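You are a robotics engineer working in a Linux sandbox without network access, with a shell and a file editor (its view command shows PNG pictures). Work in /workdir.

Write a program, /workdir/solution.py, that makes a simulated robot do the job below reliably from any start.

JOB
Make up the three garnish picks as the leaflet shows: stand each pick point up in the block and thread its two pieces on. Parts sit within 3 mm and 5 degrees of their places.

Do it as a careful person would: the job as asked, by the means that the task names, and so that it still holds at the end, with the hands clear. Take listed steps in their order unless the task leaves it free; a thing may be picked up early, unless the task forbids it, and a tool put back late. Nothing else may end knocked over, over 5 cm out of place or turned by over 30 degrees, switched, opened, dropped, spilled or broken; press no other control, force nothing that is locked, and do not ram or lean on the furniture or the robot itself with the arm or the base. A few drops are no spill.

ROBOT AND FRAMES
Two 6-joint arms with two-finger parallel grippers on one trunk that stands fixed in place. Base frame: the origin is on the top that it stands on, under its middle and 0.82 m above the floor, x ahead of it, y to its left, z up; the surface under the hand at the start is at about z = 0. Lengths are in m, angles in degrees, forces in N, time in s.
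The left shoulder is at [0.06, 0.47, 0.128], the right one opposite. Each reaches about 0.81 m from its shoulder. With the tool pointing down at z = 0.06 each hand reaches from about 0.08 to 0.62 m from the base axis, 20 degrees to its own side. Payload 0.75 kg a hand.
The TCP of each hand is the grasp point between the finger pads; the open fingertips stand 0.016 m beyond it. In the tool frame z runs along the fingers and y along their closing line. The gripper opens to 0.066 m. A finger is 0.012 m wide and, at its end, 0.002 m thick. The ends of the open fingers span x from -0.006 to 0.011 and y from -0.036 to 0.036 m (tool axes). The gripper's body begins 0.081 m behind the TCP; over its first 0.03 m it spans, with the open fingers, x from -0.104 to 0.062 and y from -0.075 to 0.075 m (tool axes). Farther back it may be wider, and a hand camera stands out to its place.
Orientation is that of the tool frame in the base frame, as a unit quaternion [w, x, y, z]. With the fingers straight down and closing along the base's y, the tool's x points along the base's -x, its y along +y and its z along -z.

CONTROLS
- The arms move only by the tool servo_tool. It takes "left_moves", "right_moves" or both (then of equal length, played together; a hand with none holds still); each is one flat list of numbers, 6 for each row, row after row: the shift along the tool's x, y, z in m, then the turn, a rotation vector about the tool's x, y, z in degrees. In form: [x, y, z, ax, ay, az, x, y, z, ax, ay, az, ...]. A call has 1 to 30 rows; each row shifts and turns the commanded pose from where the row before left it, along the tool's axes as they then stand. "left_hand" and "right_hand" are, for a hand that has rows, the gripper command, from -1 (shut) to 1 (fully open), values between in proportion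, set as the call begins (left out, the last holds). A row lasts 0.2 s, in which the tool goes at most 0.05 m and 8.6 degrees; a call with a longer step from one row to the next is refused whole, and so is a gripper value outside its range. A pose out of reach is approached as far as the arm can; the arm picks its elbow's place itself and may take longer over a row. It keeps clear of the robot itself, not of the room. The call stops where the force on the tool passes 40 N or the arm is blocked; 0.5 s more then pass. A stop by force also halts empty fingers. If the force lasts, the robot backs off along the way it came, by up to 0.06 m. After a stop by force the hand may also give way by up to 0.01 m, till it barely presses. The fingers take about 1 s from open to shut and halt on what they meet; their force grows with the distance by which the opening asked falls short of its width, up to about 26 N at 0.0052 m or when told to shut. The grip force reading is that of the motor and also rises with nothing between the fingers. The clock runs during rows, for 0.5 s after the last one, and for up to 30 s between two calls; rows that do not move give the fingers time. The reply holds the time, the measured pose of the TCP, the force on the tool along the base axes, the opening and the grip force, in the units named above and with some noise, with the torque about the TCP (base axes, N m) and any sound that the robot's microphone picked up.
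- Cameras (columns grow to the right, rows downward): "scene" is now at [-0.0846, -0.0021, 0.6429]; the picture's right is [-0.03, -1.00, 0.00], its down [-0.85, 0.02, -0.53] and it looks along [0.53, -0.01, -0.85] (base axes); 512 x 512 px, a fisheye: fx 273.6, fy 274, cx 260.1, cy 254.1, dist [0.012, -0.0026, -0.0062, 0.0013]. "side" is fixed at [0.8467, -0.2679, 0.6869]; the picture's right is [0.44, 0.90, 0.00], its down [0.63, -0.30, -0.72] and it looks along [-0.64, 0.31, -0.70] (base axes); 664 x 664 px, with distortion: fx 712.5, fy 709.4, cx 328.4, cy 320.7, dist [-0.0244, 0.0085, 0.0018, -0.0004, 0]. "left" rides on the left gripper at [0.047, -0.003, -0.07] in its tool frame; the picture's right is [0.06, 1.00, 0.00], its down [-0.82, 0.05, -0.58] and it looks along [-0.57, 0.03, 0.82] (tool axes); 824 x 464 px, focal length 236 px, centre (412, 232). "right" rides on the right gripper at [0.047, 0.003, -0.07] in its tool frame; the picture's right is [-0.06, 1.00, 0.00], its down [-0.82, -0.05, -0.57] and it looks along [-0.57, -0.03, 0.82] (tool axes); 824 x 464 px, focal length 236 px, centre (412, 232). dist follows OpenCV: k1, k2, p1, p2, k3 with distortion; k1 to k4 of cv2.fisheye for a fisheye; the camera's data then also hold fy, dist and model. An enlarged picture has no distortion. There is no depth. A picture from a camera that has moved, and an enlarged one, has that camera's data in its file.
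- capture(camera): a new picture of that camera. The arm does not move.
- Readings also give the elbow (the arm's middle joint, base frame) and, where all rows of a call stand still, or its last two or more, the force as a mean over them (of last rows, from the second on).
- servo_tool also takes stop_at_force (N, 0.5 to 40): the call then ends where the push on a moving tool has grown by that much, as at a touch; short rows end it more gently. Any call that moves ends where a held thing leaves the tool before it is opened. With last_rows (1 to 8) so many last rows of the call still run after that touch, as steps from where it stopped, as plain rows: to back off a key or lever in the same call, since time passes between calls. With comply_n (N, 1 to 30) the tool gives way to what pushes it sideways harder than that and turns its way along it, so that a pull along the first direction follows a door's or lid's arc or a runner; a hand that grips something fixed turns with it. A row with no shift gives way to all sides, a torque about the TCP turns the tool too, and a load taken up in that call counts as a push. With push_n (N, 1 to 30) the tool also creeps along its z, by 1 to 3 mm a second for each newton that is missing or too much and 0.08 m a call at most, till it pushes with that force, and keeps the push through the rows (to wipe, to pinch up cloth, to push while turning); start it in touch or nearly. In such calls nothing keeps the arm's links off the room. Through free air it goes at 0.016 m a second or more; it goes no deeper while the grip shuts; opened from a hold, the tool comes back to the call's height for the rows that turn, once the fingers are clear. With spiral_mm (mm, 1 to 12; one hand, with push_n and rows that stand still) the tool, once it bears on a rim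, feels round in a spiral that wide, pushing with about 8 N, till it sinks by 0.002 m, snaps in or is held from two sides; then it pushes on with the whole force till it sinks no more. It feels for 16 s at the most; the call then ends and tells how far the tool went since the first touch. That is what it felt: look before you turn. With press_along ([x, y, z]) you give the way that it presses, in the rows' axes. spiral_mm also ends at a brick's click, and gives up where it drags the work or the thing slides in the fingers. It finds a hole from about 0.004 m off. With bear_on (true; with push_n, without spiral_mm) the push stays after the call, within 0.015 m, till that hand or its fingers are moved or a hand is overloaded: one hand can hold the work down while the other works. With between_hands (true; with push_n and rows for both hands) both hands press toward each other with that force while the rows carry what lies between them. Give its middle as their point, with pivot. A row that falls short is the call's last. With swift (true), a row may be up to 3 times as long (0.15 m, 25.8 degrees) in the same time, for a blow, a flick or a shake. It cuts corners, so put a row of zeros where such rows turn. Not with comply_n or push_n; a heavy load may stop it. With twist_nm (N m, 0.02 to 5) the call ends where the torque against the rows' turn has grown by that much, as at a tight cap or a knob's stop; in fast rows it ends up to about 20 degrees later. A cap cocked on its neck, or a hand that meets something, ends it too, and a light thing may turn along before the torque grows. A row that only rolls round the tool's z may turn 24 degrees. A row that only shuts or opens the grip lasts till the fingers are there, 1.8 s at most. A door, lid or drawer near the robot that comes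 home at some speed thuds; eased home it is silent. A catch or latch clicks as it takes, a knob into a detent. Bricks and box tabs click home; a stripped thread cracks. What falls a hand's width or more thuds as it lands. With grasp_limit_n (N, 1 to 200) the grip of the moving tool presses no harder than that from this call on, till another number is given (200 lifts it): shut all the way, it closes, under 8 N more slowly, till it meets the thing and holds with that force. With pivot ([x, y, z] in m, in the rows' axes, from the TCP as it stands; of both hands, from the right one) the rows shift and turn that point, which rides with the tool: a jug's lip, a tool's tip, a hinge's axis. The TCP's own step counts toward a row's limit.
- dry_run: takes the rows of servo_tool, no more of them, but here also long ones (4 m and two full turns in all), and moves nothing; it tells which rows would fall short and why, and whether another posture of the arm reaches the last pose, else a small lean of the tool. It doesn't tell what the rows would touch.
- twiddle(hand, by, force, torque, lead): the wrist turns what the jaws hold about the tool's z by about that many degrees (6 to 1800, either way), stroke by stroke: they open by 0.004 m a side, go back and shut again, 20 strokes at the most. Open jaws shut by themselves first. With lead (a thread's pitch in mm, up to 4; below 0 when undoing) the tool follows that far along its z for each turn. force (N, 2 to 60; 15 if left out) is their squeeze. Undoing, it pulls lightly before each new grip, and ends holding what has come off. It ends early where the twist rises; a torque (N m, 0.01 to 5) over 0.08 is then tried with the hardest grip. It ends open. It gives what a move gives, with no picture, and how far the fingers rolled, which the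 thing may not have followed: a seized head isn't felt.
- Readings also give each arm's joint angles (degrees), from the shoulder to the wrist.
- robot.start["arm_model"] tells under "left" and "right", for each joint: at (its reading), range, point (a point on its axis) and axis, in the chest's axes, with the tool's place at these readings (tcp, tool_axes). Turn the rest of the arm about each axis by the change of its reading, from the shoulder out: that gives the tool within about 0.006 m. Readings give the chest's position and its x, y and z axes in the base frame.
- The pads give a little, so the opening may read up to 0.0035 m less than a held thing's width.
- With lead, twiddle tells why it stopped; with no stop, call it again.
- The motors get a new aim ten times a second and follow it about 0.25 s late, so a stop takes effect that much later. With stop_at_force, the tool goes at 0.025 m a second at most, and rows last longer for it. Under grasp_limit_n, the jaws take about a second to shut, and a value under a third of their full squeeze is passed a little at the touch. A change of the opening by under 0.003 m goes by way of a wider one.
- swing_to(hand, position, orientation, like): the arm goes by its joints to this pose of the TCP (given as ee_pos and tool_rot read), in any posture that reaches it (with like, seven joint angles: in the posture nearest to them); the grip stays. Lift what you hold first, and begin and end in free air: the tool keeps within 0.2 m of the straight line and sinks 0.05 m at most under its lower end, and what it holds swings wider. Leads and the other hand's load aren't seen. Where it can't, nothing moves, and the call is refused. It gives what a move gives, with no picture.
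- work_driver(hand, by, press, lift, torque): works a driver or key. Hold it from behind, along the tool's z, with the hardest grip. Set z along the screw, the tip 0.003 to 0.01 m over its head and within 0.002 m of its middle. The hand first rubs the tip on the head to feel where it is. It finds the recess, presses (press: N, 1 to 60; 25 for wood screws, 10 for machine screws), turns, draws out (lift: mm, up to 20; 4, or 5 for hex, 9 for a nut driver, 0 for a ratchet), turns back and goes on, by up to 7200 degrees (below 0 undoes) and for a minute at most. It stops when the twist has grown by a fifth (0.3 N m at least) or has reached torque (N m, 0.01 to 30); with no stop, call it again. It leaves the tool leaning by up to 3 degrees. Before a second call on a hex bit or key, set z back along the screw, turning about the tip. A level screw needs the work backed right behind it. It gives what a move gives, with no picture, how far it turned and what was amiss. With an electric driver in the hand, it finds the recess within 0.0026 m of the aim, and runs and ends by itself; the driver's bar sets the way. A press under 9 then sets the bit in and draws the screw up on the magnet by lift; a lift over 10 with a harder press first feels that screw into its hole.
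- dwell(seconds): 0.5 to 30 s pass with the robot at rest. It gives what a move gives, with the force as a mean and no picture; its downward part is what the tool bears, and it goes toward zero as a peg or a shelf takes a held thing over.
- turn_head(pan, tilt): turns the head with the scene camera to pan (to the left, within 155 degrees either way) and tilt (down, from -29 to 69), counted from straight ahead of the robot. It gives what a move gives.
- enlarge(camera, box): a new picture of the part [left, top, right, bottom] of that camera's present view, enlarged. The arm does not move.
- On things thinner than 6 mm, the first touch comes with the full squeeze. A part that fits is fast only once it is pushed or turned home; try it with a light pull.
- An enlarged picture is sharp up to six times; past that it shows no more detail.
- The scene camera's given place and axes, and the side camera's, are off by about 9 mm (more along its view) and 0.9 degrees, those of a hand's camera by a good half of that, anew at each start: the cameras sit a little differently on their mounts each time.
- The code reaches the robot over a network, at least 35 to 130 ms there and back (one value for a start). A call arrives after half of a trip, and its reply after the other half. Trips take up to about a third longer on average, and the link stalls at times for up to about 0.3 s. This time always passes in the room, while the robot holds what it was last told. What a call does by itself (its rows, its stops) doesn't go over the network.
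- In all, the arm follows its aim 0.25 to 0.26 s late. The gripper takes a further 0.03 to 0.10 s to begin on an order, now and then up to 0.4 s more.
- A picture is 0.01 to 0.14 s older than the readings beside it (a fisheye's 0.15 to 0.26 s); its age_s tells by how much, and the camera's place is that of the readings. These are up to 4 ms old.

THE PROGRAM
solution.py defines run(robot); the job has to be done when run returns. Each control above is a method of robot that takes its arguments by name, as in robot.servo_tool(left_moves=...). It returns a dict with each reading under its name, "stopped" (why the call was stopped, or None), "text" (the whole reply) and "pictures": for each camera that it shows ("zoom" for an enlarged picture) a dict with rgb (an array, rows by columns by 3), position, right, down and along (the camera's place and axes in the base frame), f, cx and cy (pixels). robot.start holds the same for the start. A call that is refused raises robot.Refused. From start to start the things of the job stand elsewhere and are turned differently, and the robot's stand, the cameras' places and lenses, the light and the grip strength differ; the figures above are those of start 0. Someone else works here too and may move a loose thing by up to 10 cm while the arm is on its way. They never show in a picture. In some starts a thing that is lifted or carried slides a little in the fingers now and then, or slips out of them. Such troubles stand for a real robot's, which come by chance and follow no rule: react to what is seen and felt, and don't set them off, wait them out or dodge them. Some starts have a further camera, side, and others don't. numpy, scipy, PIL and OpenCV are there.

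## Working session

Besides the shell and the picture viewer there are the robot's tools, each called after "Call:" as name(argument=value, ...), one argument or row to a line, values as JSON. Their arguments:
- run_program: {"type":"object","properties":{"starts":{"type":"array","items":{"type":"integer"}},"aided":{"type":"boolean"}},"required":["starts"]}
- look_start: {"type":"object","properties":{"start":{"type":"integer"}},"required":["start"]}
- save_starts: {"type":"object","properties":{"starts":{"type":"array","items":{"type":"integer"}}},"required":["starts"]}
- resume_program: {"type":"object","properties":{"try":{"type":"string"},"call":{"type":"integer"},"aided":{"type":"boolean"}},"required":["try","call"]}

Start 0 reads:
clock: 0.0
left_ee_pos: [0.3198, 0.1508, 0.2643]
left_tool_rot: [-0.008, 0.003, 1.0, 0.007]
left_wrist_force: [-0.2, -0.7, 0.7]
left_ft_torque: [-0.01, 0.02, -0.02]
left_grip_width: 0.0661
left_finger_force: 0.1
left_joint angles: [50.8, 12.0, 0.0, 67.5, 0.2, 101.7, 50.4]
left_elbow: [0.1345, 0.3764, 0.4083]
right_ee_pos: [0.2797, -0.0657, 0.2822]
right_tool_rot: [-0.004, -0.004, 1.0, -0.009]
right_wrist_force: [0.7, 0.1, 0.0]
right_ft_torque: [0.0, 0.03, -0.01]
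right_grip_width: 0.0661
right_finger_force: 0.1
right_joint angles: [61.5, 26.0, 0.0, 42.4, 0.0, 112.7, 61.0]
right_elbow: [0.1487, -0.3058, 0.3699]
chest position: [-0.0, -0.0, 0.128]
chest axes: [[1.0, 0.0, 0.0], [0.0, 1.0, 0.0], [0.0, 0.0, 1.0]]
head pan, tilt: [-1.6, 58.1]
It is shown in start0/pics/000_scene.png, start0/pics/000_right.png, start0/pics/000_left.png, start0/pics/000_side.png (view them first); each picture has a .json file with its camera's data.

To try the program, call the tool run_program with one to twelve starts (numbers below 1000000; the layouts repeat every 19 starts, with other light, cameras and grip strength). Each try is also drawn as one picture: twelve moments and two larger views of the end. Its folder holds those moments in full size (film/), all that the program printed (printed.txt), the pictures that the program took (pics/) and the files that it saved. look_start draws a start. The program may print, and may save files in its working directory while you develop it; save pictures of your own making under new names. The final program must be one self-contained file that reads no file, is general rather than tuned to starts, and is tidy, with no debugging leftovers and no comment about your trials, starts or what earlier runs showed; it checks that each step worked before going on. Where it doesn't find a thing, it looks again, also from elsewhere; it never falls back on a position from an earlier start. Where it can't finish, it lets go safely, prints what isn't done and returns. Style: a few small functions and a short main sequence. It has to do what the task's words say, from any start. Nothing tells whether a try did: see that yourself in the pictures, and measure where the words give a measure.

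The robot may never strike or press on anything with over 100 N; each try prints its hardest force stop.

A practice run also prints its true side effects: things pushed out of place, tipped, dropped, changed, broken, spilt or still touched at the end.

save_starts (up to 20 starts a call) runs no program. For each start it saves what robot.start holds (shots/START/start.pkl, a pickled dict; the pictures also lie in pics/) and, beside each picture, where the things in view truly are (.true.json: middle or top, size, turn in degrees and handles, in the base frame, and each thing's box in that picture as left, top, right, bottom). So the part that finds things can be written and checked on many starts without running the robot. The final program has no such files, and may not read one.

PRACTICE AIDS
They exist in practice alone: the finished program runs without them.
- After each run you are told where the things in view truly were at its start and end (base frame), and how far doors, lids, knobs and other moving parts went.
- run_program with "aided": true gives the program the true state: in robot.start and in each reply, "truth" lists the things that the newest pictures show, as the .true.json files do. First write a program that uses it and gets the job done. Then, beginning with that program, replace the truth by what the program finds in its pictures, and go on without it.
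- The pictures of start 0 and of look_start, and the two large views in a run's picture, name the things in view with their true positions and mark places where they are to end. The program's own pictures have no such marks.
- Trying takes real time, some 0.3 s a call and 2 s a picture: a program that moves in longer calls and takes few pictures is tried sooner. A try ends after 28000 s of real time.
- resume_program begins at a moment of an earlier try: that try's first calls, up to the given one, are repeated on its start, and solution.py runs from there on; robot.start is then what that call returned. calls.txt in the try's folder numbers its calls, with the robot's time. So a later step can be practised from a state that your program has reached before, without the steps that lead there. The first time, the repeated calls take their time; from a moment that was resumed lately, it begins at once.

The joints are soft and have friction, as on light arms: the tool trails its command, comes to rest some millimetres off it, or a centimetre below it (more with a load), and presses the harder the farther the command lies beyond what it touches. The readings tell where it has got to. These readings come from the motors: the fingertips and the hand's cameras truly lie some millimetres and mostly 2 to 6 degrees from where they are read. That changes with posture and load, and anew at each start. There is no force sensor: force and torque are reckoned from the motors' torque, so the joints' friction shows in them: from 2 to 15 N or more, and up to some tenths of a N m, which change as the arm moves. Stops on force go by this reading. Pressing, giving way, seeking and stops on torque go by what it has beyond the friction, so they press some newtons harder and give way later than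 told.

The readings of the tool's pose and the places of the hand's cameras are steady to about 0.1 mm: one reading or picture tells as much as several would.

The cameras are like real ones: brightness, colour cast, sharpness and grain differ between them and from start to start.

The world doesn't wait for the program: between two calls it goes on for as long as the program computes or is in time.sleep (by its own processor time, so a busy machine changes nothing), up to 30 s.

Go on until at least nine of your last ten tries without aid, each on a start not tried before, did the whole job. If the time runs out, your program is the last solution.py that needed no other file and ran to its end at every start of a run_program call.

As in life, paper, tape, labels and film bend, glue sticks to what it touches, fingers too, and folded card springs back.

```bash
cd /workdir; ls -laR . | head -50; cat start0/pics/*.json; nproc; free -g; python3 -V
```

```text
.:
total 16
drwxr-xr-x  4 agent agent 4096 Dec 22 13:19 .
drwxr-xr-x 22 root  root  4096 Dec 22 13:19 ..
drwxr-xr-x  2 agent agent 4096 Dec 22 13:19 pics
drwxr-xr-x  3 agent agent 4096 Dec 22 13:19 start0

./pics:
total 8
drwxr-xr-x 2 agent agent 4096 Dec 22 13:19 .
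drwxr-xr-x 4 agent agent 4096 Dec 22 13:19 ..

./start0:
total 12
drwxr-xr-x 3 agent agent 4096 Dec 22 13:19 .
drwxr-xr-x 4 agent agent 4096 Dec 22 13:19 ..
drwxr-xr-x 2 agent agent 4096 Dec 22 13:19 pics

./start0/pics:
total 1844
drwxr-xr-x 2 agent agent   4096 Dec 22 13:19 .
drwxr-xr-x 3 agent agent   4096 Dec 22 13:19 ..
-rw-r--r-- 1 agent agent    196 Jan  1  1970 000_left.json
-rw-r--r-- 1 agent agent 433617 Jan  1  1970 000_left.png
-rw-r--r-- 1 agent agent    199 Jan  1  1970 000_right.json
-rw-r--r-- 1 agent agent 503232 Jan  1  1970 000_right.png
-rw-r--r-- 1 agent agent    277 Jan  1  1970 000_scene.json
-rw-r--r-- 1 agent agent 385083 Jan  1  1970 000_scene.png
-rw-r--r-- 1 agent agent    274 Jan  1  1970 000_side.json
-rw-r--r-- 1 agent agent 534057 Jan  1  1970 000_side.png
{"position": [0.2729, 0.1469, 0.335], "right": [-0.0525, 0.9984, 0.0162], "down": [0.8247, 0.0342, 0.5645], "along": [0.5631, 0.043, -0.8253], "f": 236.3, "cx": 412.0, "cy": 232.0, "age_s": 0.057}{"position": [0.2338, -0.0623, 0.3527], "right": [0.0532, 0.9985, -0.0162], "down": [0.8212, -0.0345, 0.5696], "along": [0.568, -0.0436, -0.8218], "f": 236.3, "cx": 412.0, "cy": 232.0, "age_s": 0.05}{"position": [-0.0846, -0.0021, 0.6429], "right": [-0.0282, -0.9996, 0.0], "down": [-0.8491, 0.0239, -0.5277], "along": [0.5275, -0.0149, -0.8494], "f": 273.6, "cx": 260.1, "cy": 254.1, "fy": 274.0, "dist": [0.012, -0.0026, -0.0062, 0.0013], "model": "fisheye", "age_s": 0.198}{"position": [0.8467, -0.2679, 0.6869], "right": [0.4359, 0.9, 0.0], "down": [0.6282, -0.3042, -0.7162], "along": [-0.6446, 0.3121, -0.6979], "f": 712.5, "cx": 328.4, "cy": 320.7, "fy": 709.4, "dist": [-0.0244, 0.0085, 0.0018, -0.0004, 0], "model": "radial", "age_s": 0.053}2
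               total        used        free      shared  buff/cache   available
Mem:               3           0           3           0           0           3
Swap:              0           0           0
Python 3.13.15
```

View /workdir/start0/pics/000_scene.png

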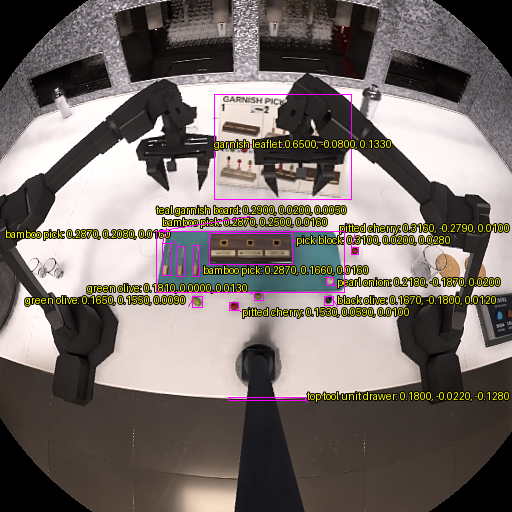

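View /workdir/start0/pics/000_right.png

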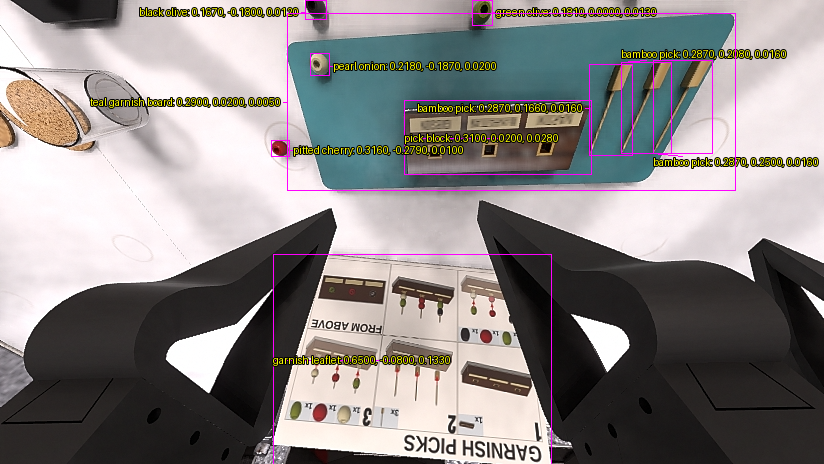

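View /workdir/start0/pics/000_left.png

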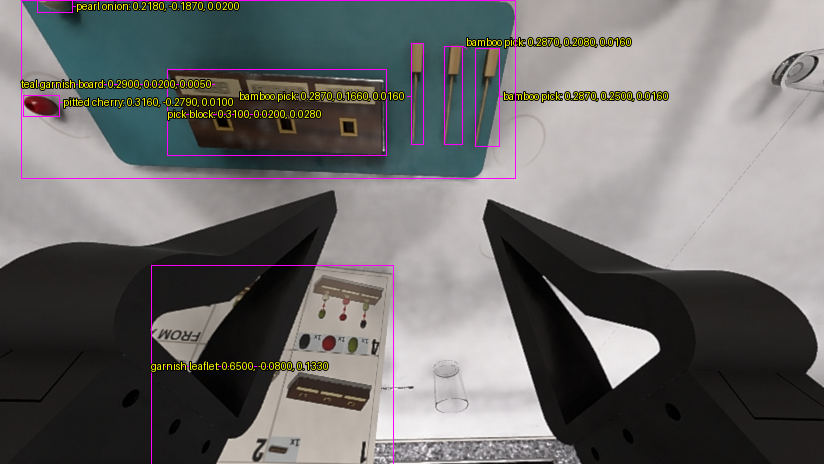

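View /workdir/start0/pics/000_side.png

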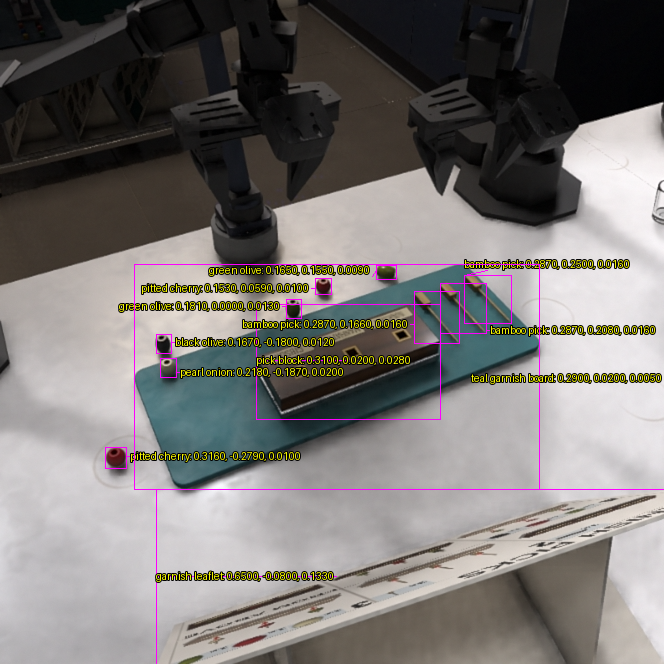

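Call:
save_starts(
  starts=[0,1,2,3,4,5,6,7,8,9,10,11,12,13,14,15,16,17,18,19],
)

```text
shots/0: start.pkl, pics/000_scene.true.json, pics/000_right.true.json, pics/000_left.true.json, pics/000_side.true.json
shots/1: start.pkl, pics/000_scene.true.json, pics/000_right.true.json, pics/000_left.true.json, pics/000_side.true.json
shots/2: start.pkl, pics/000_scene.true.json, pics/000_right.true.json, pics/000_left.true.json, pics/000_side.true.json
shots/3: start.pkl, pics/000_scene.true.json, pics/000_right.true.json, pics/000_left.true.json, pics/000_side.true.json
shots/4: start.pkl, pics/000_scene.true.json, pics/000_right.true.json, pics/000_left.true.json, pics/000_side.true.json
shots/5: start.pkl, pics/000_scene.true.json, pics/000_right.true.json, pics/000_left.true.json, pics/000_side.true.json
shots/6: start.pkl, pics/000_scene.true.json, pics/000_right.true.json, pics/000_left.true.json, pics/000_side.true.json
shots/7: start.pkl, pics/000_scene.true.json, pics/000_right.true.json, pics/000_left.true.json, pics/000_side.true.json
shots/8: start.pkl, pics/000_scene.true.json, pics/000_right.true.json, pics/000_left.true.json, pics/000_side.true.json
shots/9: start.pkl, pics/000_scene.true.json, pics/000_right.true.json, pics/000_left.true.json, pics/000_side.true.json
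shots/10: start.pkl, pics/000_scene.true.json, pics/000_right.true.json, pics/000_left.true.json, pics/000_side.true.json
shots/11: start.pkl, pics/000_scene.true.json, pics/000_right.true.json, pics/000_left.true.json, pics/000_side.true.json
shots/12: start.pkl, pics/000_scene.true.json, pics/000_right.true.json, pics/000_left.true.json, pics/000_side.true.json
shots/13: start.pkl, pics/000_scene.true.json, pics/000_right.true.json, pics/000_left.true.json, pics/000_side.true.json
shots/14: start.pkl, pics/000_scene.true.json, pics/000_right.true.json, pics/000_left.true.json, pics/000_side.true.json
shots/15: start.pkl, pics/000_scene.true.json, pics/000_right.true.json, pics/000_left.true.json, pics/000_side.true.json
shots/16: start.pkl, pics/000_scene.true.json, pics/000_right.true.json, pics/000_left.true.json, pics/000_side.true.json
shots/17: start.pkl, pics/000_scene.true.json, pics/000_right.true.json, pics/000_left.true.json, pics/000_side.true.json
shots/18: start.pkl, pics/000_scene.true.json, pics/000_right.true.json, pics/000_left.true.json, pics/000_side.true.json
shots/19: start.pkl, pics/000_scene.true.json, pics/000_right.true.json, pics/000_left.true.json, pics/000_side.true.json
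```

```bash
cd /workdir; ls shots/0 shots/0/pics; cat shots/0/pics/000_scene.true.json; python3 -c "
import pickle,pprint
d=pickle.load(open('shots/0/start.pkl','rb'))
for k,v in d.items():
    if k=='pictures':
        for c,p in v.items(): print(c,{a:(b.shape if a=='rgb' else b) for a,b in p.items()})
    else: print(k,':',v)
"; pip list 2>/dev/null
```

```text
shots/0:
pics
start.pkl

shots/0/pics:
000_left.json
000_left.png
000_left.true.json
000_right.json
000_right.png
000_right.true.json
000_scene.json
000_scene.png
000_scene.true.json
000_side.json
000_side.png
000_side.true.json
{"time_s": 0.0, "things": [{"name": "pick block", "centre": [0.31, 0.02, 0.028], "size": [0.22, 0.08, 0.036], "yaw": -90.0, "tilt": 0, "foot_top_z": [0.01, 0.046], "box": [209, 233, 292, 264]}, {"name": "bamboo pick", "centre": [0.287, 0.166, 0.016], "size": [0.012, 0.012, 0.104], "yaw": -90.0, "tilt": 90, "foot_top_z": [0.01, 0.022], "box": [193, 245, 199, 276]}, {"name": "green olive", "centre": [0.181, 0.0, 0.013], "size": [0.02, 0.02, 0.026], "yaw": -146.0, "tilt": 0, "foot_top_z": [0.0, 0.026], "box": [254, 292, 263, 300]}, {"name": "black olive", "centre": [0.167, -0.18, 0.012], "size": [0.02, 0.02, 0.024], "yaw": 93.0, "tilt": 0, "foot_top_z": [0.0, 0.024], "box": [324, 296, 333, 305]}, {"name": "bamboo pick", "centre": [0.287, 0.208, 0.016], "size": [0.012, 0.012, 0.104], "yaw": -90.0, "tilt": 90, "foot_top_z": [0.01, 0.022], "box": [177, 246, 184, 276]}, {"name": "pitted cherry", "centre": [0.316, -0.279, 0.01], "size": [0.022, 0.022, 0.02], "yaw": 8.0, "tilt": 0, "foot_top_z": [0.0, 0.02], "box": [351, 247, 358, 254]}, {"name": "pitted cherry", "centre": [0.153, 0.059, 0.01], "size": [0.022, 0.022, 0.02], "yaw": 21.0, "tilt": 180, "foot_top_z": [0.0, 0.02], "box": [229, 302,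 238, 310]}, {"name": "bamboo pick", "centre": [0.287, 0.25, 0.016], "size": [0.012, 0.012, 0.104], "yaw": -90.0, "tilt": 90, "foot_top_z": [0.01, 0.022], "box": [162, 243, 171, 275]}, {"name": "pearl onion", "centre": [0.218, -0.187, 0.02], "size": [0.021, 0.021, 0.02], "yaw": 152.0, "tilt": 0, "foot_top_z": [0.01, 0.03], "box": [326, 277, 333, 285]}, {"name": "green olive", "centre": [0.165, 0.155, 0.009], "size": [0.02, 0.02, 0.026], "yaw": -41.0, "tilt": 90, "foot_top_z": [-0.004, 0.023], "box": [192, 296, 202, 307]}, {"name": "teal garnish board", "centre": [0.29, 0.02, 0.005], "size": [0.5, 0.19, 0.01], "yaw": -90.0, "tilt": 0, "foot_top_z": [0.0, 0.01], "box": [156, 231, 344, 292]}, {"name": "garnish leaflet", "centre": [0.65, -0.08, 0.133], "size": [0.42, 0.193, 0.265], "yaw": -97.0, "tilt": 0, "foot_top_z": [0.0, 0.265], "box": [214, 94, 351, 199]}, {"name": "top tool unit drawer", "centre": [0.18, -0.022, -0.128], "handles": [[-0.066, -0.022, -0.111]], "moves": "slides", "axis": [-1.0, 0.0, 0.0], "now": 0.0, "shut_open": [0.0, 0.475], "box": [228, 397, 305, 400]}]}stopped : None
text : clock: 0.0
left_ee_pos: [0.3198, 0.1508, 0.2643]
left_tool_rot: [-0.008, 0.003, 1.0, 0.007]
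left_wrist_force: [-0.2, -0.7, 0.7]
left_ft_torque: [-0.01, 0.02, -0.02]
left_grip_width: 0.0661
left_finger_force: 0.1
left_joint angles: [50.8, 12.0, 0.0, 67.5, 0.2, 101.7, 50.4]
left_elbow: [0.1345, 0.3764, 0.4083]
right_ee_pos: [0.2797, -0.0657, 0.2822]
right_tool_rot: [-0.004, -0.004, 1.0, -0.009]
right_wrist_force: [0.7, 0.1, 0.0]
right_ft_torque: [0.0, 0.03, -0.01]
right_grip_width: 0.0661
right_finger_force: 0.1
right_joint angles: [61.5, 26.0, 0.0, 42.4, 0.0, 112.7, 61.0]
right_elbow: [0.1487, -0.3058, 0.3699]
chest position: [-0.0, -0.0, 0.128]
chest axes: [[1.0, 0.0, 0.0], [0.0, 1.0, 0.0], [0.0, 0.0, 1.0]]
head pan, tilt: [-1.6, 58.1]
clock : 0.0
left_ee_pos : [0.3198, 0.1508, 0.2643]
left_tool_rot : [-0.008, 0.003, 1.0, 0.007]
left_wrist_force : [-0.2, -0.7, 0.7]
left_ft_torque : [-0.01, 0.02, -0.02]
left_grip_width : 0.0661
left_finger_force : 0.1
left_joint angles : [50.8, 12.0, 0.0, 67.5, 0.2, 101.7, 50.4]
left_elbow : [0.1345, 0.3764, 0.4083]
right_ee_pos : [0.2797, -0.0657, 0.2822]
right_tool_rot : [-0.004, -0.004, 1.0, -0.009]
right_wrist_force : [0.7, 0.1, 0.0]
right_ft_torque : [0.0, 0.03, -0.01]
right_grip_width : 0.0661
right_finger_force : 0.1
right_joint angles : [61.5, 26.0, 0.0, 42.4, 0.0, 112.7, 61.0]
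right_elbow : [0.1487, -0.3058, 0.3699]
chest position : [-0.0, -0.0, 0.128]
chest axes : [[1.0, 0.0, 0.0], [0.0, 1.0, 0.0], [0.0, 0.0, 1.0]]
head pan, tilt : [-1.6, 58.1]
scene {'position': array([-0.0846, -0.0021,  0.6429]), 'right': array([-0.0282, -0.9996,  0.    ]), 'down': array([-0.8491,  0.0239, -0.5277]), 'along': array([ 0.5275, -0.0149, -0.8494]), 'f': 273.6, 'cx': 260.1, 'cy': 254.1, 'fy': 274.0, 'dist': array([ 0.012 , -0.0026, -0.0062,  0.0013]), 'model': 'fisheye', 'age_s': 0.198, 'rgb': (512, 512, 3)}
right {'position': array([ 0.2338, -0.0623,  0.3527]), 'right': array([ 0.0532,  0.9985, -0.0162]), 'down': array([ 0.8212, -0.0345,  0.5696]), 'along': array([ 0.568 , -0.0436, -0.8218]), 'f': 236.3, 'cx': 412.0, 'cy': 232.0, 'age_s': 0.05, 'rgb': (464, 824, 3)}
left {'position': array([0.2729, 0.1469, 0.335 ]), 'right': array([-0.0525,  0.9984,  0.0162]), 'down': array([0.8247, 0.0342, 0.5645]), 'along': array([ 0.5631,  0.043 , -0.8253]), 'f': 236.3, 'cx': 412.0, 'cy': 232.0, 'age_s': 0.057, 'rgb': (464, 824, 3)}
side {'position': array([ 0.8467, -0.2679,  0.6869]), 'right': array([0.4359, 0.9   , 0.    ]), 'down': array([ 0.6282, -0.3042, -0.7162]), 'along': array([-0.6446,  0.3121, -0.6979]), 'f': 712.5, 'cx': 328.4, 'cy': 320.7, 'fy': 709.4, 'dist': array([-0.0244,  0.0085,  0.0018, -0.0004,  0.    ]), 'model': 'radial', 'age_s': 0.053, 'rgb': (664, 664, 3)}
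arm_model : {'left': {'at': [50.76, 12.01, 0.0, 67.48, 0.19, 101.7, 50.41], 'range': [[-175.0, 175.0], [-104.0, 70.0], [0.0, 0.0], [2.0, 178.0], [-175.0, 175.0], [-105.0, 126.0], [-175.0, 175.0]], 'point': [[0.06, 0.47, -0.048], [0.06, 0.47, 0.0], [0.06, 0.47, 0.0], [0.1363, 0.3765, 0.2811], [0.2607, 0.2242, 0.3176], [0.3229, 0.1481, 0.3358], [0.3213, 0.1495, 0.2311]], 'axis': [[0.0, 0.0, -1.0], [0.7745, 0.6325, 0.0], [0.0, 0.0, 0.0], [0.7745, 0.6325, 0.0], [-0.6219, 0.7615, -0.1825], [0.7749, 0.6321, -0.0033], [0.0157, -0.0141, 0.9998]], 'slides': [False, False, False, False, False, False, False], 'tcp': [0.3198, 0.1509, 0.1361], 'tool_axes': [[-0.9999, 0.0059, 0.015], [0.0061, 0.9999, 0.014], [-0.0149, 0.0141, -0.9998]]}, 'right': {'at': [61.47, 26.03, 0.0, 42.37, 0.02, 112.71, 60.99], 'range': [[-175.0, 175.0], [-104.0, 70.0], [0.0, 0.0], [2.0, 178.0], [-175.0, 175.0], [-105.0, 126.0], [-175.0, 175.0]], 'point': [[0.06, -0.47, -0.048], [0.06, -0.47, 0.0], [0.06, -0.47, 0.0], [0.1484, -0.3073, 0.2435], [0.2373, -0.144, 0.3171], [0.2817, -0.0623, 0.3539], [0.2807, -0.064, 0.2492]], 'axis': [[0.0, 0.0, 1.0], [-0.8786, 0.4776, 0.0], [0.0, 0.0, 0.0], [-0.8786, 0.4776, 0.0], [0.4441, 0.8169, 0.3681], [-0.8786, 0.4776, 0.0003], [-0.0095, -0.017, -0.9998]], 'slides': [False, False, False, False, False, False, False], 'tcp': [0.2798, -0.0657, 0.1542], 'tool_axes': [[-0.9999, -0.0077, 0.0089], [-0.0078, 0.9998, -0.0169], [-0.0087, -0.017, -0.9998]]}}
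```

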